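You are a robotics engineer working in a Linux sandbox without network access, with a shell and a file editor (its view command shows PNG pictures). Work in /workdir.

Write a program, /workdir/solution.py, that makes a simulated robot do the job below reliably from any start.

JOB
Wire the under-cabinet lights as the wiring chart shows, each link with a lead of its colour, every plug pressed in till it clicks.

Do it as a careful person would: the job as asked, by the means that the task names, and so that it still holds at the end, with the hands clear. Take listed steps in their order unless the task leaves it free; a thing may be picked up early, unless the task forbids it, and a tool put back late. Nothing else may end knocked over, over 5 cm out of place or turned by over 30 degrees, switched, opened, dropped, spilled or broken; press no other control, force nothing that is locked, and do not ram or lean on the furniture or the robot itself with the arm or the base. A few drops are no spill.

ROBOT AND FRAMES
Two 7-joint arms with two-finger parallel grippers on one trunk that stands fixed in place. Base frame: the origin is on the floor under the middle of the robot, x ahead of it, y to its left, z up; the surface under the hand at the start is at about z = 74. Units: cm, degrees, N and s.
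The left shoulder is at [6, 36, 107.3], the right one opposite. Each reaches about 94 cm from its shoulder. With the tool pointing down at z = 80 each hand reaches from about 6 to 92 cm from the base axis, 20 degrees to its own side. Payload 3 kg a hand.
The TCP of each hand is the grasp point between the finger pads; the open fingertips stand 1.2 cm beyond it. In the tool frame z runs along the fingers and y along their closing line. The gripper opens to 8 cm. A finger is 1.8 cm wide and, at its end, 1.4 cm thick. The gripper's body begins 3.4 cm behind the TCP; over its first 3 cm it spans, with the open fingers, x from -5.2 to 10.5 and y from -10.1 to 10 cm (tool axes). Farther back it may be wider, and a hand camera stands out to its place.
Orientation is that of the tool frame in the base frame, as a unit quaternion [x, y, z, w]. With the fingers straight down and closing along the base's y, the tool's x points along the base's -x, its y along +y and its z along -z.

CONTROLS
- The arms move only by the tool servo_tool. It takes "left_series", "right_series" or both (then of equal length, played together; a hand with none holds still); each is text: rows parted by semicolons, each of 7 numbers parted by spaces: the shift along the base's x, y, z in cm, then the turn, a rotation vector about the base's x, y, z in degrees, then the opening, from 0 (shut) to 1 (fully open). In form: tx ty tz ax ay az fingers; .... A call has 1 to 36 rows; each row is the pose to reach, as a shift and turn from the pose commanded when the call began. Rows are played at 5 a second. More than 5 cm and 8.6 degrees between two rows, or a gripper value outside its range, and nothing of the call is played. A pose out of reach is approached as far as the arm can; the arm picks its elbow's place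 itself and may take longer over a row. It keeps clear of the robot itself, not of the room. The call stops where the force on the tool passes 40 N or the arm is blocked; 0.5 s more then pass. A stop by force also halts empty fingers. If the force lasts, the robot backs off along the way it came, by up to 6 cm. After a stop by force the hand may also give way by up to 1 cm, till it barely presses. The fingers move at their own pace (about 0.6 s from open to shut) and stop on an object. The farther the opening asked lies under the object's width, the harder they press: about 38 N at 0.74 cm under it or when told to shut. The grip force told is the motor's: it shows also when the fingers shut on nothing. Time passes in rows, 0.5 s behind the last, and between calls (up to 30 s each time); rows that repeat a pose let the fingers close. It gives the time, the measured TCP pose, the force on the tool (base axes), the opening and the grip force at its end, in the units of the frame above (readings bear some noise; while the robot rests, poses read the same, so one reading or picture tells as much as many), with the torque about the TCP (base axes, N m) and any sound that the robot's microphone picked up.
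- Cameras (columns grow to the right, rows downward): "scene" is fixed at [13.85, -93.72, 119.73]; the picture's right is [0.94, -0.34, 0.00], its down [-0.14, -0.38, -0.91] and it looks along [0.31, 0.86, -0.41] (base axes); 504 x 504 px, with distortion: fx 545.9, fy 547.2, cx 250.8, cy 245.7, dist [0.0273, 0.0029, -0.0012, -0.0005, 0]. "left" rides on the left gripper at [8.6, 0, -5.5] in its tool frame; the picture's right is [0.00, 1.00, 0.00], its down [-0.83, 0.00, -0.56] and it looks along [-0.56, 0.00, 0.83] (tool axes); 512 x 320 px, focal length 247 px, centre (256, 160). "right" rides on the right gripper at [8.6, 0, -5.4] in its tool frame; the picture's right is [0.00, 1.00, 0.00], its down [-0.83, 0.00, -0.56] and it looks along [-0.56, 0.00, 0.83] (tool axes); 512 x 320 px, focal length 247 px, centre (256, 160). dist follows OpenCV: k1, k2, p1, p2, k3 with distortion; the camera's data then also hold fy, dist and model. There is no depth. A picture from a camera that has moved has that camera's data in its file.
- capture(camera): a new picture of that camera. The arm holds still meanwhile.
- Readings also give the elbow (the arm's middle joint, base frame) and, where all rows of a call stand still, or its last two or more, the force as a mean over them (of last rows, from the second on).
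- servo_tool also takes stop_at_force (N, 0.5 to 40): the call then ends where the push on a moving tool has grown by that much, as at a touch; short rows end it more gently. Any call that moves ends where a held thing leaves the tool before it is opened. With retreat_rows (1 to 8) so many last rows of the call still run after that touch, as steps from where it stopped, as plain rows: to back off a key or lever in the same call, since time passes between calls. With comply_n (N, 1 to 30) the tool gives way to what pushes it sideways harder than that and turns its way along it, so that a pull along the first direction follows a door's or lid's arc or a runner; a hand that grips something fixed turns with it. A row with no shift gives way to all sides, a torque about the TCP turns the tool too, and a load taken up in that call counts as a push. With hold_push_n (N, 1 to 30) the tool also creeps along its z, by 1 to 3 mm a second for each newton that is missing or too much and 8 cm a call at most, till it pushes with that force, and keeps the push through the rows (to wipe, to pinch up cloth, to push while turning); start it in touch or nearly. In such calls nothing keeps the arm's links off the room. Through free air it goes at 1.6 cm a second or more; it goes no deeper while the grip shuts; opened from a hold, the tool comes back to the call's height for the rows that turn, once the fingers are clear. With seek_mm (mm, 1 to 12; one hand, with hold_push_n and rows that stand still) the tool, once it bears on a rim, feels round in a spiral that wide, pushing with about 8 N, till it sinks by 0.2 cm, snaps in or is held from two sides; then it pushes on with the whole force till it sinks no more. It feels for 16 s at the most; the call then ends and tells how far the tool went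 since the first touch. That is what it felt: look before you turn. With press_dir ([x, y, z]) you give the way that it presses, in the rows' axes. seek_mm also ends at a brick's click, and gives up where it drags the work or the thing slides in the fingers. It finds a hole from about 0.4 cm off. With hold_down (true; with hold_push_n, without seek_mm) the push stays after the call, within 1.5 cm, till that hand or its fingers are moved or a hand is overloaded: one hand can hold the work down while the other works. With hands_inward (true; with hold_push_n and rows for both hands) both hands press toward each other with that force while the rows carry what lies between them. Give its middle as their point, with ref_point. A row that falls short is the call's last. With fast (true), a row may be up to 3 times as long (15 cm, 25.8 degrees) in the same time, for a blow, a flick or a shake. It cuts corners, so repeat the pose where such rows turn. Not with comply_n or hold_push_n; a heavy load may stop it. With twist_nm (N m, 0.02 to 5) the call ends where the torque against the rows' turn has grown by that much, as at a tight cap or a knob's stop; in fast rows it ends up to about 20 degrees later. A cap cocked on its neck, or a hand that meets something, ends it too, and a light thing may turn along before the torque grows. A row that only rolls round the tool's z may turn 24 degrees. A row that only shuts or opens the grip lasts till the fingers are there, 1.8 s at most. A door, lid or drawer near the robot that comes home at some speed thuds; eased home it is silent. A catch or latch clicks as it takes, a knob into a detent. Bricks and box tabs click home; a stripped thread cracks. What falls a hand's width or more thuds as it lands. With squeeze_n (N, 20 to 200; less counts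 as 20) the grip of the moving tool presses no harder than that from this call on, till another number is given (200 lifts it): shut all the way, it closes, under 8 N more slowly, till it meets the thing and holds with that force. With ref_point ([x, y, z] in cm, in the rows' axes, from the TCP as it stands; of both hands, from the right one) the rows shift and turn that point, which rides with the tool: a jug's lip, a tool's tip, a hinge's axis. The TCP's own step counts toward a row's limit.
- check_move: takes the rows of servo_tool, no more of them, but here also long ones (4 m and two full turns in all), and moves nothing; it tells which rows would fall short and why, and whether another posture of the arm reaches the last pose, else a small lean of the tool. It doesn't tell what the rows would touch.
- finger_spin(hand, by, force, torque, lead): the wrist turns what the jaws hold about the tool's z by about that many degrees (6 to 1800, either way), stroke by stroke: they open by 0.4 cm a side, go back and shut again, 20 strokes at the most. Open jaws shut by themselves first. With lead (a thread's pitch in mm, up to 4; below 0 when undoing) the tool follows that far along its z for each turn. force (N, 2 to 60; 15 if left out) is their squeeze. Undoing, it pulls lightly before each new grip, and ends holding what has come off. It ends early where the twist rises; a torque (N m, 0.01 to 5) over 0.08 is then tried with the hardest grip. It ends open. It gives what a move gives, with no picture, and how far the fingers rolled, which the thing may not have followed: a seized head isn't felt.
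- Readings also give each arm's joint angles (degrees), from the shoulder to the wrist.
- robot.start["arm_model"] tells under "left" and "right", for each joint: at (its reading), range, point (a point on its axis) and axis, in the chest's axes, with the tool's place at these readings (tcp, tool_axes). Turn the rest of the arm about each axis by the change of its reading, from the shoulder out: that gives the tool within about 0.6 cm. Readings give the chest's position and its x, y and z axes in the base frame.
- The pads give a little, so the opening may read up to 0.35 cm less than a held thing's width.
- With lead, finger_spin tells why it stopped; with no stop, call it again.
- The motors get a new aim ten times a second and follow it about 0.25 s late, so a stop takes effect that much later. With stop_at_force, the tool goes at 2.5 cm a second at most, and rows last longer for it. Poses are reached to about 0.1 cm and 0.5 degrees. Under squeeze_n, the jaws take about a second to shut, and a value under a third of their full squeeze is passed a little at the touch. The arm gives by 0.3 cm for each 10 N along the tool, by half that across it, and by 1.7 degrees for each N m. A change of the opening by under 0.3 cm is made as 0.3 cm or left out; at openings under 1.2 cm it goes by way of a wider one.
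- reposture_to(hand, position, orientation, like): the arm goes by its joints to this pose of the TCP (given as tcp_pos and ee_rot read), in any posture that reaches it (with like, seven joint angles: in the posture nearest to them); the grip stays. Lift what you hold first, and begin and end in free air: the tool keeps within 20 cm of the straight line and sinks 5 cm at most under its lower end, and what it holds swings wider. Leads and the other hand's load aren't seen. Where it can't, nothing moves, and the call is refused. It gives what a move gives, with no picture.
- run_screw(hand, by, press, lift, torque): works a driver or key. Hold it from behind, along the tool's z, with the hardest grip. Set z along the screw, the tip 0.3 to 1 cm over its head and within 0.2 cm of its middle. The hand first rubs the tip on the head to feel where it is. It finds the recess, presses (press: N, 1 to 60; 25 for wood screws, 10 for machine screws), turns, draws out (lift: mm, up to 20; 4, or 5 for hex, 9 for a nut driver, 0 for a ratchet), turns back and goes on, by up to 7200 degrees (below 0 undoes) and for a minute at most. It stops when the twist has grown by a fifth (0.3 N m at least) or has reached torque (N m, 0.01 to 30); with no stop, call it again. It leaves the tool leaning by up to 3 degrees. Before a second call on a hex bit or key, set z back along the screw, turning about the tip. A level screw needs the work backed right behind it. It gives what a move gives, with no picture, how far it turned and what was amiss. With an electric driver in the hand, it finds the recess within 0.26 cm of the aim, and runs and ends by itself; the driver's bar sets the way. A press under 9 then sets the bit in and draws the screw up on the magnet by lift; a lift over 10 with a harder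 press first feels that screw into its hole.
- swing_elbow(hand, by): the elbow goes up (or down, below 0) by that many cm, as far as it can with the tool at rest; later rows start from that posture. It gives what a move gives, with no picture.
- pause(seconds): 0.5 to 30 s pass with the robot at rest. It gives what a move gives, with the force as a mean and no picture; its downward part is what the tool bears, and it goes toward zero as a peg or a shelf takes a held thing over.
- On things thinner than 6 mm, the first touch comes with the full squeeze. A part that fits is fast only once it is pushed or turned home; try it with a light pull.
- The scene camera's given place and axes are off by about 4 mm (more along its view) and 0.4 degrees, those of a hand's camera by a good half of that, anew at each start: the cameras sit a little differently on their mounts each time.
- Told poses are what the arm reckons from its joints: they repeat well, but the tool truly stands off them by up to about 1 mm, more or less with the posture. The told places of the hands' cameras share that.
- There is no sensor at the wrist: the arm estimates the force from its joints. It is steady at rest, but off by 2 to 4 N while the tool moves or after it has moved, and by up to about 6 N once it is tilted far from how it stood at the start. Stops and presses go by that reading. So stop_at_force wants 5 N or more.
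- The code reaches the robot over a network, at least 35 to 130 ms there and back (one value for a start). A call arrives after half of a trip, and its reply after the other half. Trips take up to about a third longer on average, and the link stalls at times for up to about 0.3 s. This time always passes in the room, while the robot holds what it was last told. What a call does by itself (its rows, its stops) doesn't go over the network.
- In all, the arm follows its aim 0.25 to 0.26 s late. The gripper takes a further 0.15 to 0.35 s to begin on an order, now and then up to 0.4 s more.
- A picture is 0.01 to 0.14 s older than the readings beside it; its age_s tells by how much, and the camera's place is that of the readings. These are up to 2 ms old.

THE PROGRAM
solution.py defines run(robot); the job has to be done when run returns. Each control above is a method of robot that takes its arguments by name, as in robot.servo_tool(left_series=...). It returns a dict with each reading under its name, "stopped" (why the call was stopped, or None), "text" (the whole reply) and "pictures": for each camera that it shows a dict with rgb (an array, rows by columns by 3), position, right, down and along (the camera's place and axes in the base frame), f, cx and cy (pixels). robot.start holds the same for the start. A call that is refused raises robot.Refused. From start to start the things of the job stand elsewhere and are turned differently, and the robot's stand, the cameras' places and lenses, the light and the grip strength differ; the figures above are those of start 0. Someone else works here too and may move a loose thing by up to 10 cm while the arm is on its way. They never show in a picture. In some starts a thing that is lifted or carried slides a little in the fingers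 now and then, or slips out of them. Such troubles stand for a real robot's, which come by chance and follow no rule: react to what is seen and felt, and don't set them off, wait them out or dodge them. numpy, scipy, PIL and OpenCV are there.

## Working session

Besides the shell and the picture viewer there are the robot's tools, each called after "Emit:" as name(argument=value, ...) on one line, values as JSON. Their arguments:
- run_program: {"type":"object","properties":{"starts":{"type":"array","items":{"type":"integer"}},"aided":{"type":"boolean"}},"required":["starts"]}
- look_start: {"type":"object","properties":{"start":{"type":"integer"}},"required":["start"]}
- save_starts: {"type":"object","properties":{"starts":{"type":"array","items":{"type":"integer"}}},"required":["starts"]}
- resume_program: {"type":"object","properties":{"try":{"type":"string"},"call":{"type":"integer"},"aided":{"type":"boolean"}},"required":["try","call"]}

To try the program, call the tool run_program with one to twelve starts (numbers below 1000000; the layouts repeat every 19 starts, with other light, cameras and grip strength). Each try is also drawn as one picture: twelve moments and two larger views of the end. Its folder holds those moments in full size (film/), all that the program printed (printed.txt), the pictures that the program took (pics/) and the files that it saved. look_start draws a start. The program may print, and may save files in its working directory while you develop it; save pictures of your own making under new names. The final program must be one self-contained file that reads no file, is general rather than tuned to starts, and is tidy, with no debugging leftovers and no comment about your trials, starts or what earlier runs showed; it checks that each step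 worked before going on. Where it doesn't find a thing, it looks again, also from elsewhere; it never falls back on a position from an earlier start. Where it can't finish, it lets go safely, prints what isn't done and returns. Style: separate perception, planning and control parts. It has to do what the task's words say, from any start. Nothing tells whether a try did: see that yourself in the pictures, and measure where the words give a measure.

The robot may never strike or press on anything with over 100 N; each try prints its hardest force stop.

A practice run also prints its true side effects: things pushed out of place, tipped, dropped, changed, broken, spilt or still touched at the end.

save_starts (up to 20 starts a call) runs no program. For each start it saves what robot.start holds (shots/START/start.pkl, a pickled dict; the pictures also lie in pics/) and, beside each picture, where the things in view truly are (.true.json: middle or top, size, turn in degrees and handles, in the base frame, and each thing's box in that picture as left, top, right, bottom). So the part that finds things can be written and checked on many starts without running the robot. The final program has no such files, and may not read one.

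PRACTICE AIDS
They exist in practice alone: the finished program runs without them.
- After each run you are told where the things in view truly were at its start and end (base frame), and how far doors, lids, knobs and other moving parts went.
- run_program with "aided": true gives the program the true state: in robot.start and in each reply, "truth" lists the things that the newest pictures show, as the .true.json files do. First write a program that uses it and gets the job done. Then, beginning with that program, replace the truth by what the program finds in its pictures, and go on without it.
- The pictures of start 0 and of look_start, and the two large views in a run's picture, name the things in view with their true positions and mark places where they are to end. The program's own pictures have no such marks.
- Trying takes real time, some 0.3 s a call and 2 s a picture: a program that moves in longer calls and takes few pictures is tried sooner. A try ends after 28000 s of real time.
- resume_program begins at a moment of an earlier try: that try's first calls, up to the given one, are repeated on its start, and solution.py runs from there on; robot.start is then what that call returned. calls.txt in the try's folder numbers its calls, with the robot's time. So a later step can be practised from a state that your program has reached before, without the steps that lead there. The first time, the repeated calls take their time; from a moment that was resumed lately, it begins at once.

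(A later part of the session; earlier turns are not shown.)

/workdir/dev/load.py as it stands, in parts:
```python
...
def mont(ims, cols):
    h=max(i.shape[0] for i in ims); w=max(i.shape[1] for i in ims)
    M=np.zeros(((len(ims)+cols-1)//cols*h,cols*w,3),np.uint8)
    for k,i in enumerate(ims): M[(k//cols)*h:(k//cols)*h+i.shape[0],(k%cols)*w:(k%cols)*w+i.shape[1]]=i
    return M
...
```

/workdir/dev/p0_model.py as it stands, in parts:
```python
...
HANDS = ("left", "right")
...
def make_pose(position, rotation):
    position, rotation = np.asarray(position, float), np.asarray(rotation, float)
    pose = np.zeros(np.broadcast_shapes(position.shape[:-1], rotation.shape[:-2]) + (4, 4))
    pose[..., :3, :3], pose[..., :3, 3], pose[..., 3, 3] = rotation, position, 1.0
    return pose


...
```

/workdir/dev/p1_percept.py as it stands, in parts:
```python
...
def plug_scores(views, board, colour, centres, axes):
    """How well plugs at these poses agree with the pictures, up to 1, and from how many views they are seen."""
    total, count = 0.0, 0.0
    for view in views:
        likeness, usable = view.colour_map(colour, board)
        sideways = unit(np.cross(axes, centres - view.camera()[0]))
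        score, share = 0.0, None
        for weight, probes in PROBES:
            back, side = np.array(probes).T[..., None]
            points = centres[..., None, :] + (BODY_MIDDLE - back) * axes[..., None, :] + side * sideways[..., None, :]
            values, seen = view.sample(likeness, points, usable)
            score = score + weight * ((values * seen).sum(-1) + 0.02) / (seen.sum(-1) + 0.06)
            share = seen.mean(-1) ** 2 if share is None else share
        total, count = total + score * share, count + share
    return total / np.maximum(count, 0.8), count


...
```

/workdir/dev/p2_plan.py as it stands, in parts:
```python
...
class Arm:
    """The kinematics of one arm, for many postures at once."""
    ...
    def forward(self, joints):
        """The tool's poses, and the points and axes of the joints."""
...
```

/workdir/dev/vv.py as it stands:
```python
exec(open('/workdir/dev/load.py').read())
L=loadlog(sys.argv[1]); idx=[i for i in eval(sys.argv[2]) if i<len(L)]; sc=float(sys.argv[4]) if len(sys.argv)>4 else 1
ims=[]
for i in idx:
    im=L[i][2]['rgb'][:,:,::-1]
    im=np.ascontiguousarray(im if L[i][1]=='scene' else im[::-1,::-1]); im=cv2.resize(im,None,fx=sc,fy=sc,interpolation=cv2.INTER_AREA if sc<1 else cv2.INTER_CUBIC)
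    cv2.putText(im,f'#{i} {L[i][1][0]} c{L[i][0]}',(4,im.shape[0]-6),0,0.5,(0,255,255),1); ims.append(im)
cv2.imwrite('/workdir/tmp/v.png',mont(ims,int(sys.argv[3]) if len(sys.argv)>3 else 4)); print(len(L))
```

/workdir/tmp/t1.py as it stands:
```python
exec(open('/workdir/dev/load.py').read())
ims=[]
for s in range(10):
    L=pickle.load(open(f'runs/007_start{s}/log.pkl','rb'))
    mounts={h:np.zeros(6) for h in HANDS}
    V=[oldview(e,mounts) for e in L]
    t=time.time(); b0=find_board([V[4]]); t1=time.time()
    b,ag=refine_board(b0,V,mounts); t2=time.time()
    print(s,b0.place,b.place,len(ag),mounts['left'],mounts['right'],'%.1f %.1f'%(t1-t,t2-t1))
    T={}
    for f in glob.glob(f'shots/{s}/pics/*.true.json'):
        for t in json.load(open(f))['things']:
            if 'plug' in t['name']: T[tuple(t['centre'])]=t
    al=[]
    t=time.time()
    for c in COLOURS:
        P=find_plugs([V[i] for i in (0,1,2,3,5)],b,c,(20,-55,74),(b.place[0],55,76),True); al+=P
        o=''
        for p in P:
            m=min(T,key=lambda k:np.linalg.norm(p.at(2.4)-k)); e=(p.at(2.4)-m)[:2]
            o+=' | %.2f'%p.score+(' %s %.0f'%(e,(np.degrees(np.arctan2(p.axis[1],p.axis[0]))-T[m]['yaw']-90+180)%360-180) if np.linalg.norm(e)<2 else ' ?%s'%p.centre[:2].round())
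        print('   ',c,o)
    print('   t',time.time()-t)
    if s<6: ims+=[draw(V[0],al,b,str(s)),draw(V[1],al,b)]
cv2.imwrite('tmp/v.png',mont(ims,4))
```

```bash
cd /workdir && time python tmp/t1.py
```

```text
0 [49.2 -8.8 74.   0. ] [49.83 -9.14 74.    0.02] 17 [ 0.03  0.06 -0.01 -0.08  0.01 -0.06] [-0.03 -0.04  0.02  0.07  0.11  0.01] 0.4 0.1
    white  | 0.99 [-0.23 -0.17] -0 | 0.99 [-0.39  0.16] 3 | 0.99 [-0.39 -0.03] -0 | 0.99 [-0.41  0.1 ] 2 | 0.99 [-0.39  0.  ] 2 | 0.99 [-0.71 -0.18] -3 | 0.60 ?[ 30. -44.] | 0.59 ?[ 37. -41.] | 0.58 ?[ 35. -45.] | 0.58 ?[ 32. -16.] | 0.56 ?[ 32. -21.] | 0.56 ?[ 32. -41.]
    red  | 0.99 [-0.39 -0.15] 1 | 0.98 [-0.32 -0.05] 2
    black  | 0.87 [-0.22 -0.1 ] 1 | 0.86 [-0.36 -0.2 ] -1
    blue  | 0.88 ?[ 46. -28.] | 0.88 ?[ 48. -33.] | 0.84 ?[20. 46.] | 0.83 ?[20. 53.] | 0.71 ?[20. 32.]
   t 0.6912600994110107
1 [55.2  6.4 74.   0. ] [54.81  5.98 74.18  0.35] 12 [ 0.04 -0.06  0.08  0.09  0.09 -0.12] [-0.04 -0.    0.39  0.02 -0.26  0.  ] 0.3 0.1
    white  | 0.99 [-0.07  0.11] 0 | 0.99 [-0.05  0.1 ] 1 | 0.99 [-0.36 -0.11] -1 | 0.99 [-0.26  0.22] 3 | 0.98 [-0.41  0.12] 4 | 0.96 [-0.37  0.19] 4 | 0.55 ?[ 35. -30.]
    red  | 0.99 [-0.19 -0.07] -1 | 0.99 [-0.53  0.15] 1 | 0.55 ?[38. 26.]
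    black  | 0.90 [-0.13  0.06] 0 | 0.84 [-0.21  0.05] 1 | 0.63 ?[ 46. -53.] | 0.63 ?[ 34. -53.]
    blue  | 0.96 ?[38. -8.] | 0.93 ?[ 39. -13.] | 0.91 ?[21. 38.] | 0.79 ?[21. 51.] | 0.78 ?[21. 55.] | 0.74 ?[21. 41.]
   t 0.7894399166107178
2 [59.6 -4.  74.   0. ] [60.19 -4.2  74.12  0.02] 8 [-0.02 -0.03  0.02  0.04 -0.01  0.02] [ 0.02  0.01  0.16  0.04 -0.01  0.01] 0.3 0.1
    white  | 0.99 [ 0.09 -0.03] 2 | 0.99 [ 0.2  -0.04] 1 | 0.97 [-0.06 -0.27] 1 | 0.95 [ 0.05 -0.3 ] -0 | 0.95 [ 0.15 -0.28] -0 | 0.94 [ 0.13 -0.32] 1 | 0.64 ?[ 35. -33.] | 0.62 ?[37.  2.] | 0.62 ?[46. -9.] | 0.60 ?[45. -4.] | 0.60 ?[ 39. -36.] | 0.59 ?[39.  6.] | 0.56 ?[41.  1.]
    red  | 0.99 [-0.13 -0.18] 2 | 0.99 [-0.15 -0.15] -0
    black  | 0.84 [-0.08  0.06] 1 | 0.78 [-0.15  0.05] 1
    blue  | 0.91 ?[22. 35.] | 0.88 ?[ 44. -21.] | 0.82 ?[23. 54.] | 0.77 ?[ 45. -16.] | 0.75 ?[23. 46.] | 0.73 ?[23. 50.] | 0.72 ?[23. 38.] | 0.72 ?[23. 42.]
   t 0.8192424774169922
3 [64.4  1.2 74.   0. ] [64.69  0.91 74.01  0.04] 4 [ 0.   -0.    0.01 -0.    0.03  0.  ] [0. 0. 0. 0. 0. 0.] 0.3 0.1
    white  | 0.99 [0.06 0.14] 2 | 0.99 [-0.01  0.06] -1 | 0.97 [ 0.03 -0.03] -0 | 0.97 [0.36 0.01] 0 | 0.97 [-0.08  0.16] 3 | 0.94 [0.07 0.02] -0 | 0.71 ?[ 47. -22.] | 0.63 ?[ 40. -27.] | 0.63 ?[ 40. -22.] | 0.61 ?[47.  6.] | 0.57 ?[49. 10.] | 0.56 ?[ 50. -15.] | 0.56 ?[ 55. -13.] | 0.56 ?[ 47. -11.] | 0.56 ?[52. 10.]
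    red  | 0.99 [-0.08 -0.19] -0 | 0.97 [-0.09 -0.02] -1 | 0.58 ?[49. 24.] | 0.57 ?[41. 21.] | 0.57 ?[48. 20.] | 0.57 ?[42. 26.]
    black  | 0.91 [-0.16 -0.08] -0 | 0.86 [-0.09  0.  ] -1
    blue  | 0.93 ?[ 59. -22.] | 0.92 ?[24. 36.] | 0.92 ?[ 57. -19.] | 0.88 ?[24. 56.] | 0.79 ?[24. 51.] | 0.73 ?[24. 42.]
   t 0.8618862628936768
4 [64.4 -4.  74.   0. ] [65.13 -4.02 73.98 -0.28] 7 [-0.07 -0.05  0.01  0.07 -0.07  0.06] [ 0.07  0.05 -0.05 -0.11  0.18  0.01] 0.3 0.1
    white  | 0.99 [0.03 0.1 ] -2 | 0.99 [-0.16  0.22] 3 | 0.97 [0.13 0.09] 2 | 0.96 [ 0.38 -0.09] 1 | 0.95 [-0.22 -0.09] -2 | 0.95 [-0.01 -0.07] 1 | 0.59 ?[ 46. -44.] | 0.56 ?[ 42. -40.] | 0.56 ?[ 42. -45.]
    red  | 0.99 [-0.16 -0.05] -0 | 0.99 [-0.05 -0.16] -1 | 0.64 ?[48. 14.] | 0.56 ?[56. 13.]
    black  | 0.88 [0.07 0.28] -1 | 0.86 [0.07 0.27] 0
    blue  | 0.89 ?[24. 34.] | 0.82 ?[ 60. -24.] | 0.80 ?[24. 54.] | 0.79 ?[ 59. -29.] | 0.70 ?[24. 49.] | 0.66 ?[24. 42.]
   t 0.8018183708190918
5 [54.4 -4.  74.   0. ] [54.4 -4.  74.   0. ] 0 [0. 0. 0. 0. 0. 0.] [0. 0. 0. 0. 0. 0.] 0.3 0.0
    white  | 0.99 [0.09 0.07] 1 | 0.99 [-0.02  0.16] 3 | 0.98 [0.13 0.38] 2 | 0.96 [0.24 0.32] 0 | 0.87 [0.02 0.39] -0 | 0.86 [0.32 0.43] 0 | 0.64 ?[ 36. -34.] | 0.62 ?[ 37. -39.] | 0.61 ?[ 43. -36.] | 0.61 ?[ 42. -40.] | 0.60 ?[ 40. -35.] | 0.56 ?[47.  6.]
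    red  | 0.99 [0.02 0.25] 1 | 0.98 [-0.04  0.17] 1
    black  | 0.86 [0.07 0.12] 1 | 0.82 [-0.09  0.16] 0
    blue  | 0.92 ?[21. 34.] | 0.86 ?[21. 54.] | 0.84 ?[ 53. -26.] | 0.84 ?[ 52. -21.] | 0.79 ?[21. 49.] | 0.76 ?[21. 46.] | 0.75 ?[21. 40.]
   t 0.7176299095153809
6 [50.  11.2 74.  -0.8] [49.95 11.08 74.07 -0.14] 19 [ 0.06 -0.06  0.11  0.08  0.09 -0.05] [-0.06  0.01  0.12 -0.03 -0.1  -0.23] 0.3 0.1
    white  | 0.99 [-0.2   0.23] 1 | 0.99 [-0.22  0.16] 0 | 0.99 [-0.18  0.1 ] 0 | 0.99 [-0.08  0.14] 2 | 0.99 [-0.08  0.17] 1 | 0.98 [-0.31  0.28] 4 | 0.83 ?[ 50. -51.] | 0.81 ?[ 46. -53.] | 0.66 ?[ 32. -32.] | 0.65 ?[ 30. -28.] | 0.63 ?[ 37. -29.] | 0.59 ?[33. 22.] | 0.58 ?[37. 10.] | 0.58 ?[33. 26.]
    red  | 0.99 [-0.17  0.02] 1 | 0.99 [-0.07  0.17] -0 | 0.62 ?[42. 34.] | 0.62 ?[34. 34.] | 0.61 [-0.7  -1.31] 162 | 0.57 ?[40. 33.] | 0.56 ?[41. 38.]
    black  | 0.89 [-0.04  0.31] 1 | 0.88 [0.01 0.25] 1 | 0.63 ?[ 29. -48.] | 0.62 ?[ 38. -48.] | 0.59 ?[ 30. -54.] | 0.57 ?[ 39. -55.]
    blue  | 0.95 ?[41. -8.] | 0.94 ?[43. -4.] | 0.82 ?[20. 47.] | 0.74 ?[20. 52.] | 0.65 ?[20. 45.] | 0.56 ?[20. 39.]
   t 0.8407540321350098
7 [58.8  6.  74.   0. ] [58.8  6.  74.   0. ] 0 [0. 0. 0. 0. 0. 0.] [0. 0. 0. 0. 0. 0.] 0.4 0.0
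    white  | 0.99 [-0.24  0.19] 1 | 0.99 [-0.06  0.19] 1 | 0.97 [-0.21  0.08] 1 | 0.94 [-0.14  0.11] 2 | 0.89 [-0.02  0.  ] 0 | 0.86 [-0.12  0.03] 0 | 0.59 ?[42. 17.] | 0.58 ?[ 41. -25.] | 0.57 ?[39. 13.] | 0.57 ?[ 49. -29.] | 0.55 ?[ 42. -30.]
    red  | 0.98 [ 0.16 -0.12] -3 | 0.95 [-0.21 -0.03] -2 | 0.62 ?[44. 29.] | 0.57 ?[44. 25.] | 0.57 [-0.97 -1.68] 158
    black  | 0.88 [0.32 0.14] 3 | 0.86 [0.31 0.15] 1 | 0.65 ?[ 48. -53.] | 0.63 ?[ 39. -53.] | 0.57 ?[ 42. -54.]
    blue  | 0.92 ?[23. 38.] | 0.86 ?[ 53. -16.] | 0.83 ?[ 51. -20.] | 0.74 ?[23. 51.] | 0.74 ?[23. 45.] | 0.74 ?[23. 41.] | 0.73 ?[23. 48.]
   t 0.7999792098999023
8 [49.6  6.4 74.   0. ] [50.01  6.09 74.13  0.18] 19 [ 0.07 -0.05  0.11  0.07  0.14 -0.15] [-0.07 -0.05 -0.02  0.01 -0.13  0.1 ] 0.4 0.2
    white  | 0.99 [0.06 0.02] -1 | 0.99 [0.15 0.24] 1 | 0.98 [-0.13  0.38] 4 | 0.98 [-0.28  0.28] 2 | 0.97 [-0.07  0.29] 3 | 0.97 [-0.13  0.22] 3
    red  | 0.99 [-0.    0.06] 0 | 0.99 [-0.07  0.32] 4
    black  | 0.87 [0.01 0.24] 1 | 0.87 [0.05 0.19] -1 | 0.64 ?[ 29. -53.] | 0.61 ?[ 40. -53.]
    blue  | 0.85 ?[ 42. -16.] | 0.83 ?[ 40. -12.] | 0.74 ?[20. 50.] | 0.70 ?[20. 56.] | 0.64 ?[20. 38.] | 0.59 ?[20. 44.] | 0.58 ?[20. 41.]
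   t 0.6600022315979004
9 [50.   5.6 74.   0. ] [50.08  5.95 74.11 -0.03] 20 [-0.18 -0.04  0.09  0.05 -0.07  0.03] [ 0.17  0.08  0.1  -0.02 -0.07 -0.19] 0.3 0.2
    white  | 0.99 [-0.01  0.05] 1 | 0.99 [-0.14 -0.12] 0 | 0.99 [-0.04  0.11] 2 | 0.99 [-0.19  0.11] 2 | 0.99 [-0.31  0.06] 3 | 0.98 [-0.17  0.07] 2 | 0.65 ?[ 23. -31.] | 0.62 ?[ 25. -35.] | 0.57 ?[ 29. -32.] | 0.57 ?[ 27. -28.]
    red  | 0.99 [-0.14 -0.06] -0 | 0.99 [-0.12  0.  ] -0
    black  | 0.95 [0.15 0.11] 1 | 0.93 [0.16 0.  ] -1 | 0.64 ?[ 38. -53.] | 0.64 ?[ 29. -53.] | 0.61 ?[ 32. -54.]
    blue  | 0.93 ?[ 43. -15.] | 0.91 ?[ 43. -20.] | 0.88 ?[20. 47.] | 0.78 ?[20. 51.] | 0.73 ?[20. 54.] | 0.65 ?[20. 41.] | 0.64 ?[20. 39.]
   t 0.7458374500274658
real	0m13.523s
user	0m13.456s
sys	0m0.152s
```

```bash
cd /workdir && grep -n -B1 -A0 "capture" runs/009_start0/trace.txt | grep -A1 "w 1.23" | grep capture | awk '{print $NF}' | tr '\n' ' '; python dev/vv.py 009_start0 "[14,15,27,28,36,37,41,42,50,51,55,56,64,65,69,70]" 4 0.75; python - <<'E'
import json,glob
for f in sorted(glob.glob('/workdir/shots/3/pics/*.true.json')):
    print(f,[ (t['name']) for t in json.load(open(f))['things']])
E
cat tmp/t5.py
```

```text
#14 #15 #23 #27 #28 #36 #37 #41 #42 #50 #51 #64 #65 #69 #70 #83 #84 85
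/workdir/shots/3/pics/000_left.true.json ['black link lead', 'black barrel plug', 'black barrel plug', 'red link lead', 'red barrel plug', 'red barrel plug', 'white link lead', 'white barrel plug', 'white barrel plug', 'white link lead', 'white barrel plug', 'white barrel plug', 'white link lead', 'white barrel plug', 'white barrel plug', 'blue link lead']
/workdir/shots/3/pics/000_right.true.json ['black link lead', 'black barrel plug', 'black barrel plug', 'red link lead', 'red barrel plug', 'red barrel plug', 'white link lead', 'white barrel plug', 'white barrel plug', 'white link lead', 'white barrel plug', 'white barrel plug', 'white link lead', 'white barrel plug', 'white barrel plug', 'blue link lead']
/workdir/shots/3/pics/000_scene.true.json ['black link lead', 'black barrel plug', 'black barrel plug', 'red link lead', 'red barrel plug', 'red barrel plug', 'white link lead', 'white barrel plug', 'white barrel plug', 'white link lead', 'white barrel plug', 'white barrel plug', 'white link lead', 'white barrel plug', 'white barrel plug', 'blue link lead']
exec(open('/workdir/dev/load.py').read())
import re
L=loadlog('009_start0')
mounts={'left': np.array([ 0.1 ,  0.02, -0.04, -0.36,  0.05,  0.04]), 'right': np.array([ 0.02,  0.04,  0.09, -0.06,  0.08,  0.  ])}
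b=Board(49.99,-9.09,74,-0.06)
for col,k in [('white',19),('white',32),('white',46),('red',60),('black',74)]:
    V=[oldview(L[i],mounts) for i in range(k-3,k+2)]
    T=[t for e in L[k-3:k+1] for t in e[3]['truth'] if 'plug' in t['name'] and col in t['name'] and 20<t.get('tilt',0)<80 and t['centre'][2]<77][0]
    c=np.array(T['centre']); t=time.time(); P=find_plugs(V[:4],b,col,c-3,c+3,False)[0]
    print(col,k,T['tilt'],T['yaw'],'coarse %.1f %.2f %.1fs'%(np.degrees(np.arccos(-P.axis[2])),P.score,time.time()-t))
    for vs in (V[:4],V[:4],V):
        t=time.time(); P=refine_plug(vs,b,P,False)
        print('     tilt %.1f az %.0f roll %.0f'%(np.degrees(np.arccos(-P.axis[2])),np.degrees(np.arctan2(P.axis[1],P.axis[0])),P.roll),P.at(0),P.at(2.4)-c,'%.2f %.1fs'%(P.score,time.time()-t))
# in-hand truth at the socket
tr=open('runs/009_start0/trace.txt').read().split('\n')
for i,l in enumerate(tr):
    if l.startswith('transfer'): cur=l[:50]; n=0
    m=re.search(r'capture (\w+) #(\d+)',l)
    if m and 'cur' in dir():
        n+=1
        if n==5:
            e=L[int(m.group(2))]; tcp=np.array(e[3][e[1]+'_tcp_pos'])
            T=[t for t in e[3]['truth'] if 'plug' in t['name'] and np.linalg.norm(t['centre']-tcp)<2.5]
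            print(cur,[(t['centre'],t.get('tilt'),t['yaw']) for t in T],tcp)
```

View /workdir/tmp/v.png

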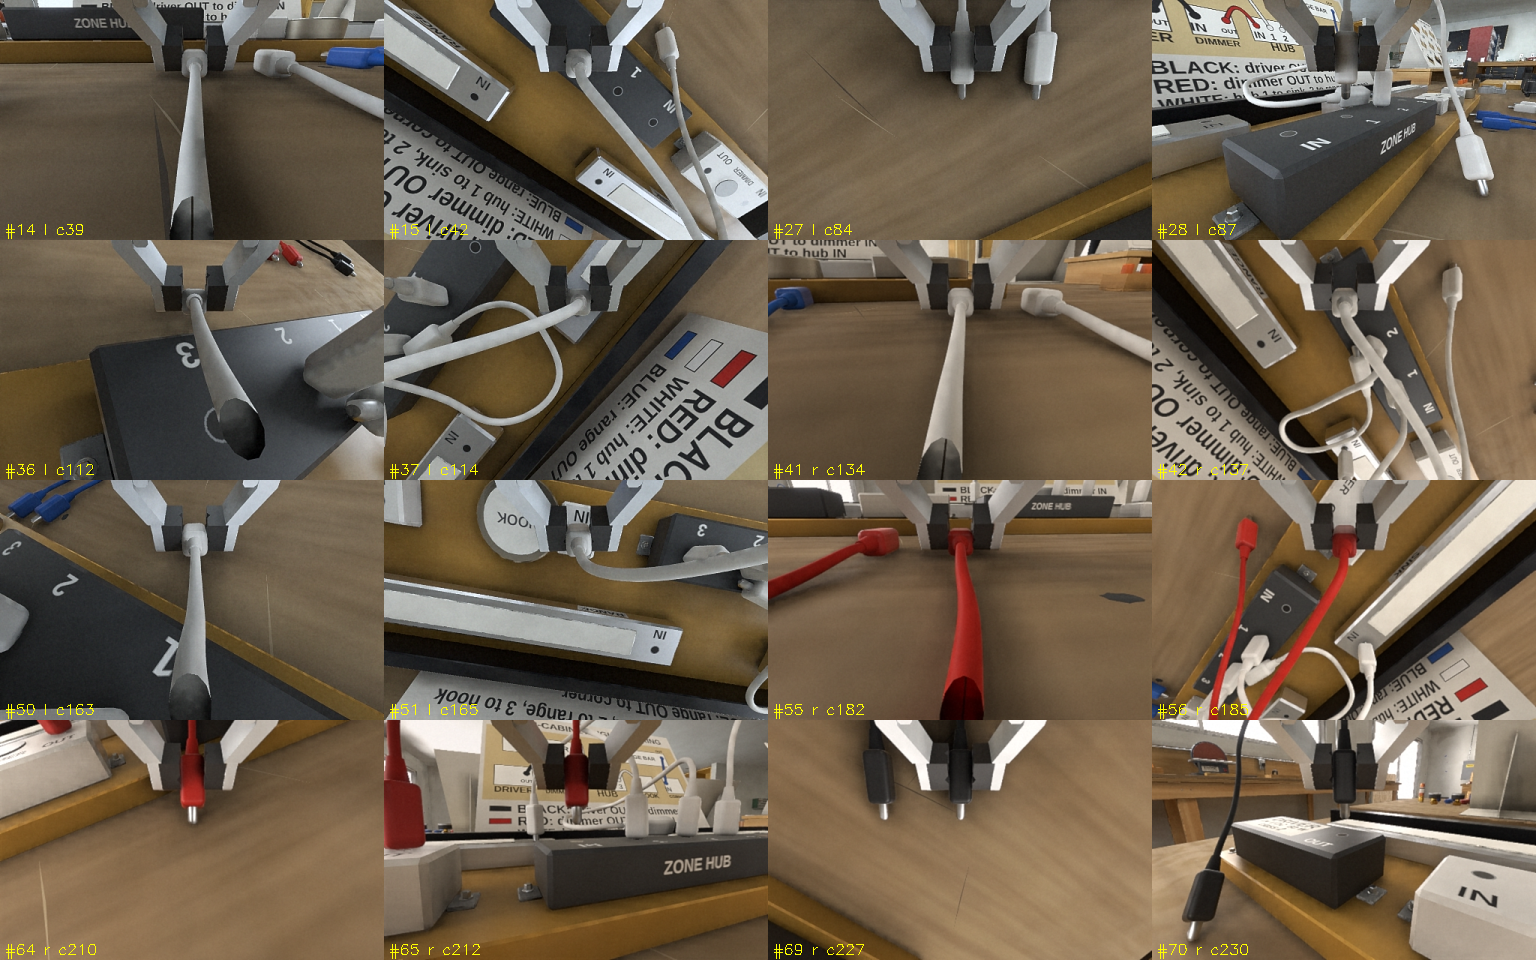

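```bash
cd /workdir && grep -h "seek_mm\|hold_push_n': 20" runs/009_start0/trace.txt runs/008_start0/trace.txt 2>/dev/null | sed -e "s/{'[a-z_]*series': //" -e "s/'press_dir': \[0, 0, -1\]//" -e 's/q \[[^]]*\]//' | cut -c1-520; grep -n "check_move" runs/009_start0/trace.txt | grep -v "every row" | cut -c1-330
```

```text
  44 servo_tool '3 rows', 'hold_push_n': 25, 'seek_mm': 6, } t=73/99 [53.11, -12.28, 80.43] w 1.23 F [-0.1, 0.2, 2.5]  STOP stopped in row 3 (left hand): it sank and bears again, or is held from two sides; the commanded pose is now the measured one the left tool went since the first touch: [-0.02, -0.06, -0.7] heard: snap
  89 servo_tool '3 rows', 'hold_push_n': 25, 'seek_mm': 6, } t=153/218 [53.21, -6.7, 80.4] w 1.23 F [0.2, 1.0, 2.1]  STOP stopped in row 3 (left hand): it sank and bears again, or is held from two sides; the commanded pose is now the measured one the left tool went since the first touch: [-0.01, 0.05, -0.61] heard: snap
  116 servo_tool '3 rows', 'hold_push_n': 25, 'seek_mm': 6, } t=209/323 [61.54, -1.81, 80.68] w 1.23 F [-1.5, 1.5, 3.7]  STOP stopped in row 3 (left hand): it sank and bears again, or is held from two sides; the commanded pose is now the measured one the left tool went since the first touch: [0.22, -0.39, -0.5]
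  119 servo_tool '3 rows', 'hold_push_n': 25, 'seek_mm': 6, } t=218/345 [61.44, -1.58, 80.34] w 1.23 F [-2.0, 0.4, -1.3]  STOP stopped in row 3 (left hand): it sank and bears again, or is held from two sides; the commanded pose is now the measured one the left tool went since the first touch: [-0.24, 0.27, -0.51]
  120 servo_tool '36 rows', 'hold_push_n': 20, } t=221/353 [61.25, -1.27, 80.61] w 1.23 F [-1.4, -0.8, 7.5]  STOP stopped in row 13 (left hand): the arm was blocked (forearm on something outside); the commanded pose is now the measured one the left forearm leant on something, up to 98 N heard: snap
  139 servo_tool '3 rows', 'hold_push_n': 25, 'seek_mm': 6, } t=262/423 [53.35, -16.65, 80.54] w 1.23 F [2.5, -3.6, -1.6]  STOP stopped in row 3 (right hand): it sank and bears again, or is held from two sides; the commanded pose is now the measured one the right tool went since the first touch: [-0.03, -0.07, -0.65] heard: snap
  167 servo_tool '3 rows', 'hold_push_n': 25, 'seek_mm': 6, } t=314/502 [53.41, -24.25, 80.44] w 1.23 F [-0.6, 0.3, 1.0]  STOP stopped in row 3 (left hand): it sank and bears again, or is held from two sides; the commanded pose is now the measured one the left tool went since the first touch: [-0.3, 0.03, -0.17]
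  168 servo_tool '24 rows', 'hold_push_n': 20, } t=319/517 [53.38, -24.35, 79.87] w 1.26 F [-24.5, 13.7, 20.1]   heard: snap
  187 servo_tool '3 rows', 'hold_push_n': 25, 'seek_mm': 6, } t=362/591 [53.29, 5.58, 80.65] w 1.2 F [-2.1, -0.6, 1.8]  STOP stopped in row 3 (right hand): it sank and bears again, or is held from two sides; the commanded pose is now the measured one the right tool went since the first touch: [-0.08, 0.32, -0.8] heard: snap
  214 servo_tool '3 rows', 'hold_push_n': 25, 'seek_mm': 6, } t=403/650 [53.05, -2.93, 80.53] w 1.23 F [-0.1, -2.4, 0.3]  STOP stopped in row 3 (right hand): it sank and bears again, or is held from two sides; the commanded pose is now the measured one the right tool went since the first touch: [0.06, -0.02, -0.94] heard: snap
  232 servo_tool '3 rows', 'hold_push_n': 25, 'seek_mm': 6, } t=438/715 [53.06, 17.86, 80.89] w 1.23 F [1.5, -2.0, -0.6]  STOP stopped in row 3 (right hand): it sank and bears again, or is held from two sides; the commanded pose is now the measured one the right tool went since the first touch: [-0.03, -0.03, -0.79] heard: snap
  259 servo_tool '3 rows', 'hold_push_n': 25, 'seek_mm': 6, } t=490/817 [53.52, 11.34, 81.22] w 1.23 F [1.2, 0.6, 0.9]  STOP stopped in row 3 (right hand): it sank and bears again, or is held from two sides; the commanded pose is now the measured one the right tool went since the first touch: [0.48, -0.21, -0.48]
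  262 servo_tool '3 rows', 'hold_push_n': 25, 'seek_mm': 6, } t=501/854 [53.57, 11.54, 81.12] w 1.23 F [-2.9, -3.5, 1.1]  STOP stopped in row 3 (right hand): it sank and bears again, or is held from two sides; the commanded pose is now the measured one the right tool went since the first touch: [-0.07, 0.15, -0.23]
  263 servo_tool '25 rows', 'hold_push_n': 20, } t=506/873 [53.5, 11.52, 80.64] w 1.23 F [-24.5, -9.7, 21.0]   heard: snap
  288 servo_tool '3 rows', 'hold_push_n': 25, 'seek_mm': 6, } t=548/945 [52.97, -37.77, 79.93] w 1.23 F [-0.8, 2.2, 2.8]  STOP stopped in row 3 (left hand): it sank and bears again, or is held from two sides; the commanded pose is now the measured one the left tool went since the first touch: [-0.06, 0.02, -0.7] heard: snap
87:  73 check_move {'right_series': '13 rows'} right hand would fall short: row 10, 11, 12, 13 (row 10: joint 7 at its end (1 is at the shoulder); short by 0.1 cm and 15.0 degrees; another posture of the arm reaches the last pose)
332:  269 check_move {'left_series': '13 rows'} left hand would fall short: row 1, 2, 3, 4 (row 1: the arm would meet the other arm; short by 21.2 cm and 0.0 degrees; another posture of the arm reaches the last pose)
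334:  271 check_move {'left_series': '13 rows'} left hand would fall short: row 1, 2, 3, 4 (row 1: the arm would meet the other arm; short by 21.2 cm and 0.0 degrees; another posture of the arm reaches the last pose)
336:  273 check_move {'left_series': '13 rows'} left hand would fall short: row 1, 2, 3, 4 (row 1: the arm would meet the other arm; short by 21.2 cm and 0.0 degrees; another posture of the arm reaches the last pose)
```

```bash
cd /workdir && python - <<'E'
import cv2,numpy as np
ims=[]
for s in (1,3,4,6,10,14,16,17):
    im=cv2.imread(f'shots/{s}/pics/000_scene.png')[150:480,60:430]
    cv2.putText(im,str(s),(5,20),0,0.7,(0,255,255),2); ims.append(im)
cv2.imwrite('tmp/v.png',np.vstack([np.hstack(ims[:4]),np.hstack(ims[4:])]))
E
```

```text
(no output)
```

View /workdir/tmp/v.png

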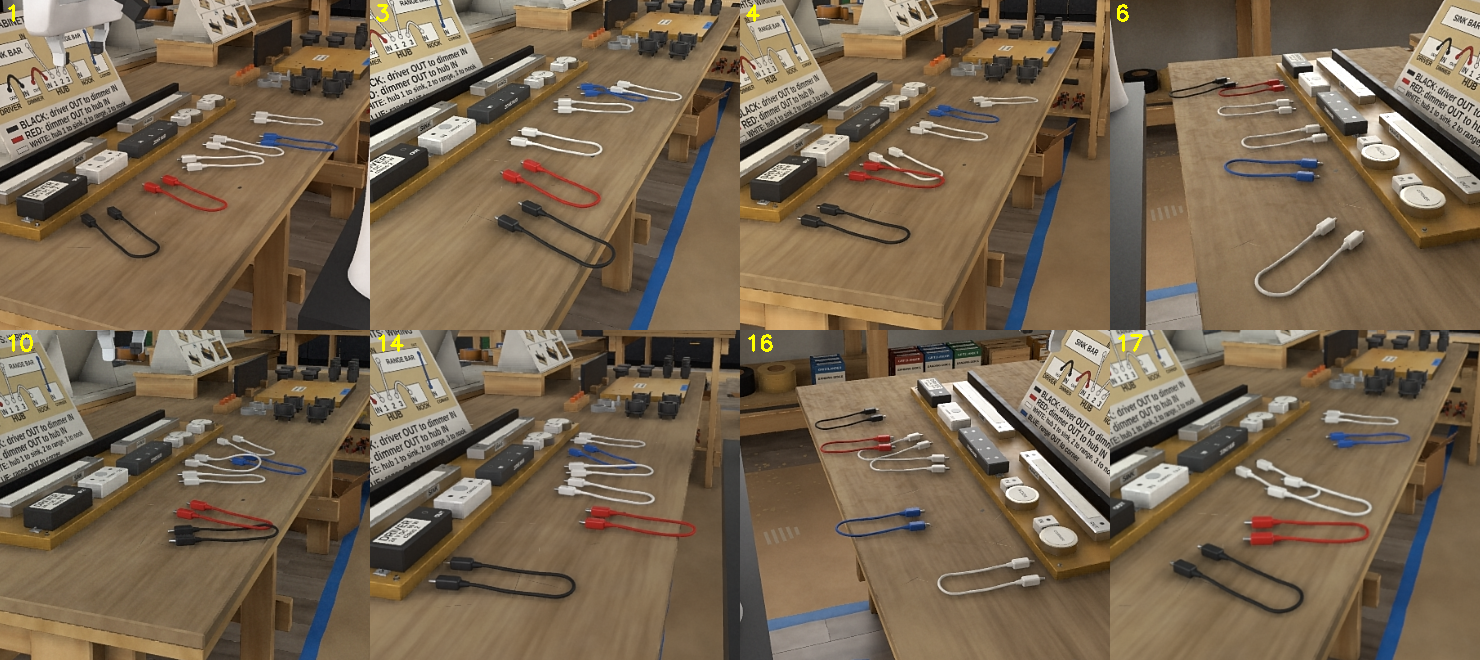

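```bash
cd /workdir && sed -n '139,146p;326,340p' runs/009_start0/trace.txt | cut -c1-420; cat > tmp/t6.py <<'E'
exec(open('/workdir/dev/load.py').read())
S=pickle.load(open('shots/0/start.pkl','rb'))
chest=make_pose(S['chest position'],np.array(S['chest axes']).T)
A={h:Arm(S['arm_model'][h],chest) for h in HANDS}
print(A['left'].low,A['left'].high)
import re
for l in open('runs/009_start0/trace.txt'):
    m=re.match(r'  (116|119|120|168|263|268|270) .*q (\[[^]]*\])',l)
    if m:
        h='left' if 'left' in l[:60] else 'right'
        T,P,ax=A[h].forward(np.array([eval(m.group(2))],float))
        print(m.group(1),h,m.group(2),'tcp',T[0,:3,3],'z',T[0,:3,2],'\n',P[0].round(1).tolist())
T,P,ax=A['right'].forward(np.array([[-45.0, -25.0, 0.0, 140.0, 0.0, 60.0, 0.0]]));print(T[0,:3,3],P[0].round(1).tolist())
E
python tmp/t6.py
```

```text
  116 servo_tool {'left_series': '3 rows', 'hold_push_n': 25, 'seek_mm': 6, 'press_dir': [0, 0, -1]} t=209/323 [61.54, -1.81, 80.68] w 1.23 F [-1.5, 1.5, 3.7] q [-15, 59, 44, 102, -128, 8, -103] STOP stopped in row 3 (left hand): it sank and bears again, or is held from two sides; the commanded pose is now the measured one the left tool went since the first touch: [0.22, -0.39, -0.5]
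seek 0.0 [ 0.21 -0.38 -1.22] radial 0.43 False
  117 servo_tool {'left_series': '3 rows'} t=210/326 [61.36, -1.52, 81.88] w 1.23 F [-1.1, -0.6, 1.0] q [-13, 55, 41, 103, -121, 5, -106] 
  118 servo_tool {'left_series': '1 rows'} t=211/328 [61.7, -1.85, 81.87] w 1.23 F [-1.8, 0.5, 1.0] q [-12, 56, 41, 102, -121, 4, -107] 
  119 servo_tool {'left_series': '3 rows', 'hold_push_n': 25, 'seek_mm': 6, 'press_dir': [0, 0, -1]} t=218/345 [61.44, -1.58, 80.34] w 1.23 F [-2.0, 0.4, -1.3] q [-16, 61, 46, 102, -132, 8, -101] STOP stopped in row 3 (left hand): it sank and bears again, or is held from two sides; the commanded pose is now the measured one the left tool went since the first touch: [-0.24, 0.27, -0.51]
seek 0.6 [ 0.11 -0.15 -1.56] radial 0.19 False
  120 servo_tool {'left_series': '36 rows', 'hold_push_n': 20, 'press_dir': [0, 0, -1]} t=221/353 [61.25, -1.27, 80.61] w 1.23 F [-1.4, -0.8, 7.5] q [-32, 79, 62, 105, -156, 16, -100] STOP stopped in row 13 (left hand): the arm was blocked (forearm on something outside); the commanded pose is now the measured one the left forearm leant on something, up to 98 N heard: snap
wiggle True
  264 servo_tool {'right_series': '4 rows'} t=509/884 [53.44, 11.52, 80.68] w 2.13 F [0.2, -1.7, 0.8] q [58, 41, -10, 103, -41, 32, -77] 
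  265 servo_tool {'right_series': '5 rows', 'stop_at_force': 12} t=512/889 [49.88, 12.8, 83.3] w 2.13 F [2.2, -1.1, -0.1] q [59, 36, -8, 106, -39, 37, -77] 
===== blue corner IN range OUT
  266 servo_tool {'right_series': '7 rows'} t=516/894 [49.91, 12.83, 106.0] w 2.13 F [1.3, -1.0, -0.4] q [56, 16, -2, 102, -31, 59, -92] 
  267 reposture_to {'hand': 'right', 'position': [32.0, -62.0, 112.0], 'orientation': [0.4, 0.9, 0.0, 0.0], 'like': [-45.0, -25.0, 0.0, 140.0, 0.0, 60.0, 0.0]} t=520/897 [31.95, -62.08, 112.02] w 2.13 F [0.7, 0.4, 0.1] q [-45, -34, 0, 144, 0, 70, 0] 
  268 reposture_to {'hand': 'left', 'position': [44.0, -33.5, 106.0], 'orientation': [0.9, 0.1, 0.4, -0.0], 'like': [60.8, 48.4, 19.9, 58.2, -66.0, 81.7, -78.2]} t=524/900 [43.98, -33.52, 106.02] w 2.13 F [-1.3, 1.3, 1.2] q [61, 49, 20, 58, -66, 82, -78] 
  269 check_move {'left_series': '13 rows'} left hand would fall short: row 1, 2, 3, 4 (row 1: the arm would meet the other arm; short by 21.2 cm and 0.0 degrees; another posture of the arm reaches the last pose)
  270 reposture_to {'hand': 'left', 'position': [44.0, -33.5, 106.0], 'orientation': [0.9, 0.1, 0.4, -0.0], 'like': [62.1, 48.0, 17.4, 58.3, -64.1, 80.9, -78.5]} t=524/901 [44.02, -33.48, 106.03] w 2.13 F [-1.3, 1.2, 1.2] q [61, 48, 20, 58, -66, 82, -78] 
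  271 check_move {'left_series': '13 rows'} left hand would fall short: row 1, 2, 3, 4 (row 1: the arm would meet the other arm; short by 21.2 cm and 0.0 degrees; another posture of the arm reaches the last pose)
  272 reposture_to {'hand': 'left', 'position': [44.0, -33.5, 106.0], 'orientation': [0.9, 0.1, 0.4, -0.0], 'like': [61.2, 48.3, 19.0, 58.2, -65.3, 81.4, -78.3]} t=525/902 [44.02, -33.49, 106.03] w 2.13 F [-1.3, 1.2, 1.2] q [61, 48, 20, 58, -66, 82, -78] 
  273 check_move {'left_series': '13 rows'} left hand would fall short: row 1, 2, 3, 4 (row 1: the arm would meet the other arm; short by 21.2 cm and 0.0 degrees; another posture of the arm reaches the last pose)
  274 reposture_to {'hand': 'left', 'position': [44.0, -33.4, 106.0], 'orientation': [0.9, 0.1, 0.4, -0.0], 'like': [58.5, 48.5, 22.5, 56.8, -61.7, 81.5, -80.8]} t=526/903 [44.0, -33.44, 106.03] w 2.13 F [-0.8, 1.1, 2.1] q [59, 49, 22, 56, -61, 82, -81] 
  275 check_move {'left_series': '13 rows'} every row is in reach
transfer left 2.22 slant 46 offset 0.93 grasp z [ 0.68  0.16 -0.72] end z [ 0.62 -0.36 -0.69]
  276 servo_tool {'left_series': '6 rows'} t=528/904 [43.47, -33.41, 83.98] w 7.95 F [-1.0, 0.4, 1.4] q [60, 63, 17, 60, -66, 68, -67] 
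[-164.  -99. -164.    6. -164.  -33. -209.] [164.  99. 164. 174. 164. 179. 119.]
116 left [-15, 59, 44, 102, -128, 8, -103] tcp [61.41 -1.52 80.26] z [ 0.45 -0.51 -0.74] 
 [[6.0, 36.0, 107.3], [6.0, 36.0, 107.3], [32.2, 43.0, 123.6], [36.6, 38.3, 118.5], [57.8, 15.7, 94.3], [57.8, 15.7, 94.3], [56.9, 3.6, 87.6]]
119 left [-16, 61, 46, 102, -132, 8, -101] tcp [60.46 -2.39 80.04] z [ 0.43 -0.54 -0.72] 
 [[6.0, 36.0, 107.3], [6.0, 36.0, 107.3], [32.6, 43.6, 122.6], [36.9, 38.7, 117.6], [57.4, 15.2, 93.8], [57.4, 15.2, 93.8], [56.1, 3.0, 87.3]]
120 left [-32, 79, 62, 105, -156, 16, -100] tcp [61.12 -1.39 80.83] z [ 0.52 -0.65 -0.56] 
 [[6.0, 36.0, 107.3], [6.0, 36.0, 107.3], [32.3, 52.4, 113.3], [36.8, 46.6, 109.5], [56.5, 18.1, 91.1], [56.5, 18.1, 91.1], [55.9, 5.1, 86.4]]
168 left [50, 57, 9, 77, -62, 47, -71] tcp [ 53.43 -23.95  79.08] z [ 0.59  0.1  -0.8 ] 
 [[6.0, 36.0, 107.3], [6.0, 36.0, 107.3], [23.0, 15.7, 124.5], [24.9, 11.5, 117.7], [41.9, -17.5, 97.3], [41.9, -17.5, 97.3], [47.5, -25.0, 87.1]]
263 right [56, 41, -9, 103, -39, 33, -78] tcp [53.7  11.25 80.62] z [ 0.43 -0.17 -0.89] 
 [[6.0, -36.0, 107.3], [6.0, -36.0, 107.3], [17.6, -18.8, 131.1], [22.1, -14.4, 125.8], [43.3, 6.1, 99.9], [43.3, 6.1, 99.9], [49.4, 12.9, 89.5]]
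268 left [61, 49, 20, 58, -66, 82, -78] tcp [ 43.74 -33.58 105.32] z [ 0.74  0.18 -0.64] 
 [[6.0, 36.0, 107.3], [6.0, 36.0, 107.3], [17.6, 15.1, 128.0], [17.5, 9.3, 122.2], [27.5, -28.6, 120.1], [27.5, -28.6, 120.1], [36.3, -35.4, 111.8]]
270 left [61, 48, 20, 58, -66, 82, -78] tcp [ 43.75 -33.6  106.7 ] z [ 0.75  0.17 -0.64] 
 [[6.0, 36.0, 107.3], [6.0, 36.0, 107.3], [17.4, 15.5, 128.4], [17.4, 9.6, 122.7], [27.4, -28.4, 121.3], [27.4, -28.4, 121.3], [36.3, -35.3, 113.1]]
[ 36.37 -66.4  110.82] [[6.0, -36.0, 107.3], [6.0, -36.0, 107.3], [-3.5, -26.6, 135.9], [1.8, -31.8, 139.4], [28.9, -58.9, 130.7], [28.9, -58.9, 130.7], [35.8, -65.8, 120.8]]
```

```bash
cd /workdir && cat >> tmp/t6.py <<'E'
for h in HANDS:
    print(h,S['arm_model'][h]['at']); print(np.array(S['arm_model'][h]['axis']).round(2).tolist()); print(np.array(S['arm_model'][h]['point']).round(1).tolist())
for q in ([-15,59,44,102,-128,8,-103],[-32,79,62,105,-156,16,-100]):
    T,P,ax=A['left'].forward(np.array([q],float)); print(P[0,5],ax[0,5],P[0,5]+7.5*ax[0,5],P[0,5]-7.5*ax[0,5])
E
python tmp/t6.py | tail -8; ls runs/009_start0/film; cat runs/009_start0/film/*.json 2>/dev/null | head -5
```

```text
left [18.0, 20.87, 3.28, 97.78, -1.3, 61.37, 21.64]
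[[0.0, 0.0, -1.0], [0.31, 0.95, 0.0], [-0.34, 0.11, -0.93], [0.36, 0.93, -0.02], [-0.82, 0.32, 0.48], [0.37, 0.93, -0.0], [-0.0, 0.0, 1.0]]
[[6.0, 36.0, 0.0], [6.0, 36.0, 0.0], [16.7, 32.5, 29.5], [23.9, 29.7, 26.6], [58.9, 15.9, 15.4], [58.9, 15.9, 15.4], [67.1, 12.7, 4.7]]
right [1.85, -17.54, 0.87, 136.77, 0.29, 60.78, 2.51]
[[0.0, 0.0, 1.0], [-0.03, 1.0, 0.0], [-0.3, -0.01, 0.95], [-0.05, 1.0, -0.0], [0.87, 0.04, -0.49], [-0.04, 1.0, -0.0], [-0.0, -0.0, -1.0]]
[[6.0, -36.0, 0.0], [6.0, -36.0, 0.0], [-3.5, -36.3, 30.1], [4.3, -35.9, 32.6], [41.8, -34.2, 21.1], [41.8, -34.2, 21.1], [50.6, -33.8, 10.4]]
[57.78 15.68 94.3 ] [ 0.63 -0.41  0.66] [62.49 12.62 99.27] [53.07 18.74 89.33]
[56.48 18.1  91.06] [ 0.48 -0.31  0.82] [60.08 15.74 97.2 ] [52.87 20.46 84.93]
00_0s.png
01_26s.png
02_54s.png
03_86s.png
04_116s.png
05_153s.png
06_186s.png
07_247s.png
08_314s.png
09_389s.png
10_460s.png
11_561s.png
```

```bash
cd /workdir && cat > tmp/t7.py <<'E'
exec(open('/workdir/dev/load.py').read())
import re
S=pickle.load(open('shots/0/start.pkl','rb'))
chest=make_pose(S['chest position'],np.array(S['chest axes']).T)
A={h:Arm(S['arm_model'][h],chest) for h in HANDS}
c=S['pictures']['scene']; R=np.array([c['right'],c['down'],c['along']]).T
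def pr(X): l=(X-np.array(c['position']))@R; return (int(c['cx']+c['f']*l[0]/l[2]),int(c['cy']+c['f']*l[1]/l[2])),l[2]
rows=[]
for l in open('runs/009_start0/trace.txt'):
    m=re.match(r'  (\d+) .*t=(\d+)/.*q (\[[^]]*\])',l)
    if m: rows.append((int(m.group(2)),'left' if 'left' in l[:60] else 'right',eval(m.group(3))))
ims=[]
for f in ['02_54s','03_86s','05_153s','07_247s','08_314s','09_389s']:
    t=int(f[3:-1]); r=min(rows,key=lambda r:abs(r[0]-t)); im=cv2.imread(f'runs/009_start0/film/{f}.png')
    T,P,ax=A[r[1]].forward(np.array([r[2]],float))
    for X,col in ((P[0,5],(0,255,0)),(P[0,5]+7.5*ax[0,5],(0,0,255)),(P[0,5]-7.5*ax[0,5],(255,0,0)),(P[0,3],(0,255,255)),(P[0,6],(0,255,255))):
        p,d=pr(X); cv2.circle(im,p,int(5.5*c['f']/d),col,1)
    cv2.putText(im,f'{r}',(5,490),0,0.5,(0,255,255),1); ims.append(im)
cv2.imwrite('tmp/v.png',mont(ims,3))
E
python tmp/t7.py
```

```text
(no output)
```

View /workdir/tmp/v.png

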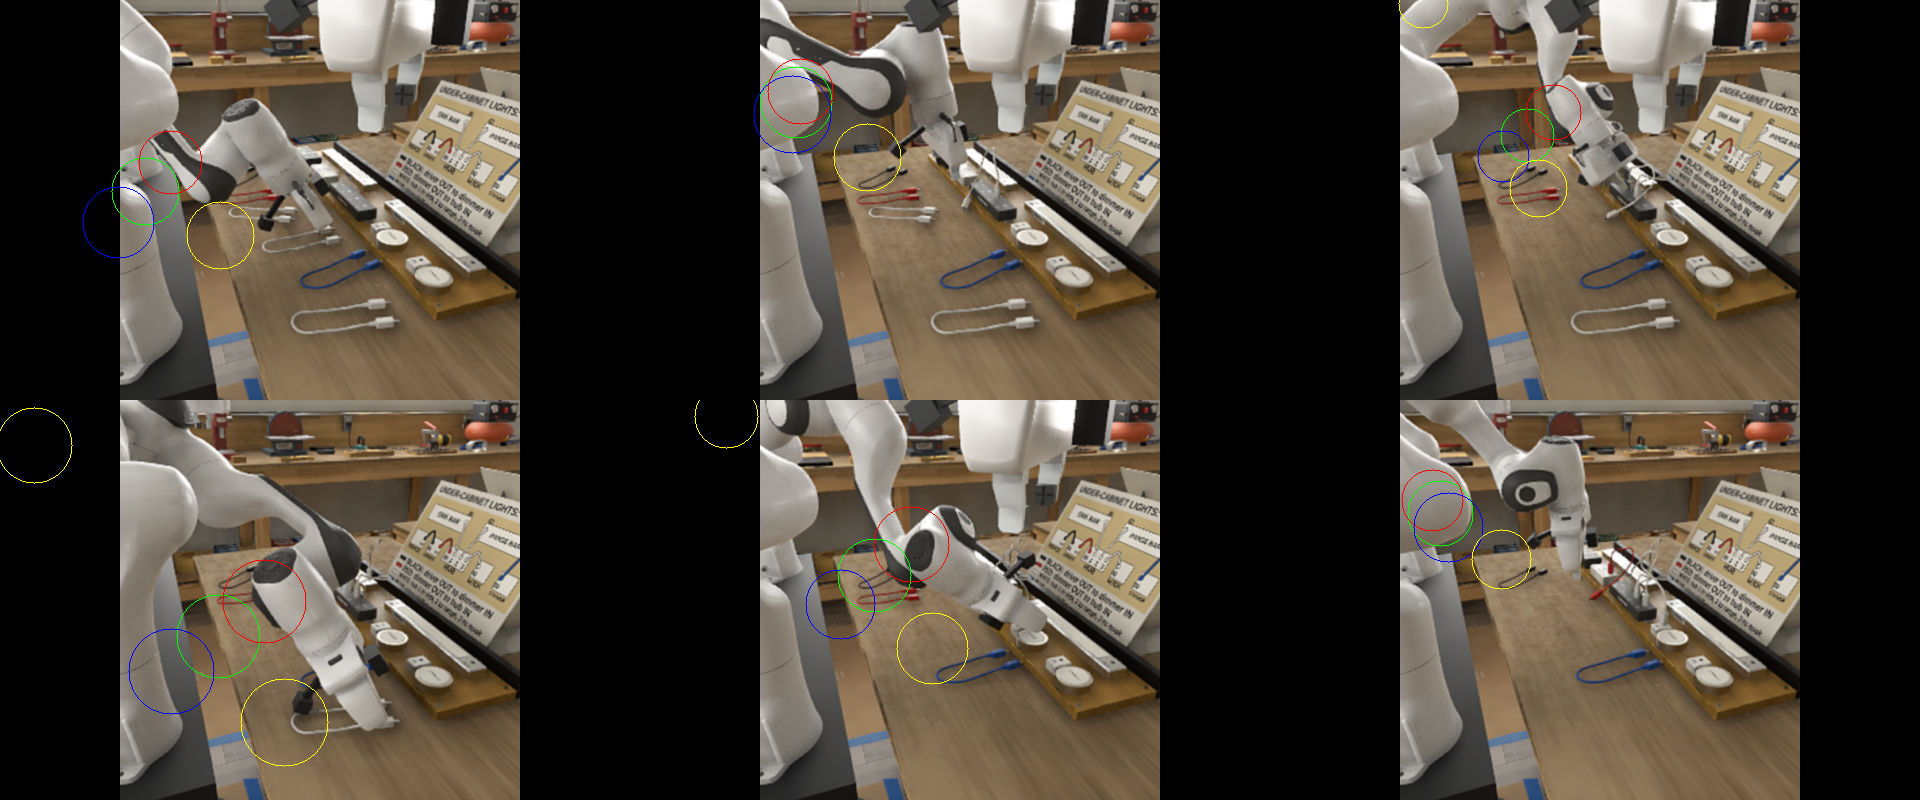

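```bash
cd /workdir && sed -i "s|im=cv2.imread(f'runs/009_start0/film/{f}.png')|im=cv2.resize(cv2.imread(f'runs/009_start0/film/{f}.png')[:,120:520],(504,504),interpolation=cv2.INTER_CUBIC)|" tmp/t7.py && python tmp/t7.py
```

```text
(no output)
```

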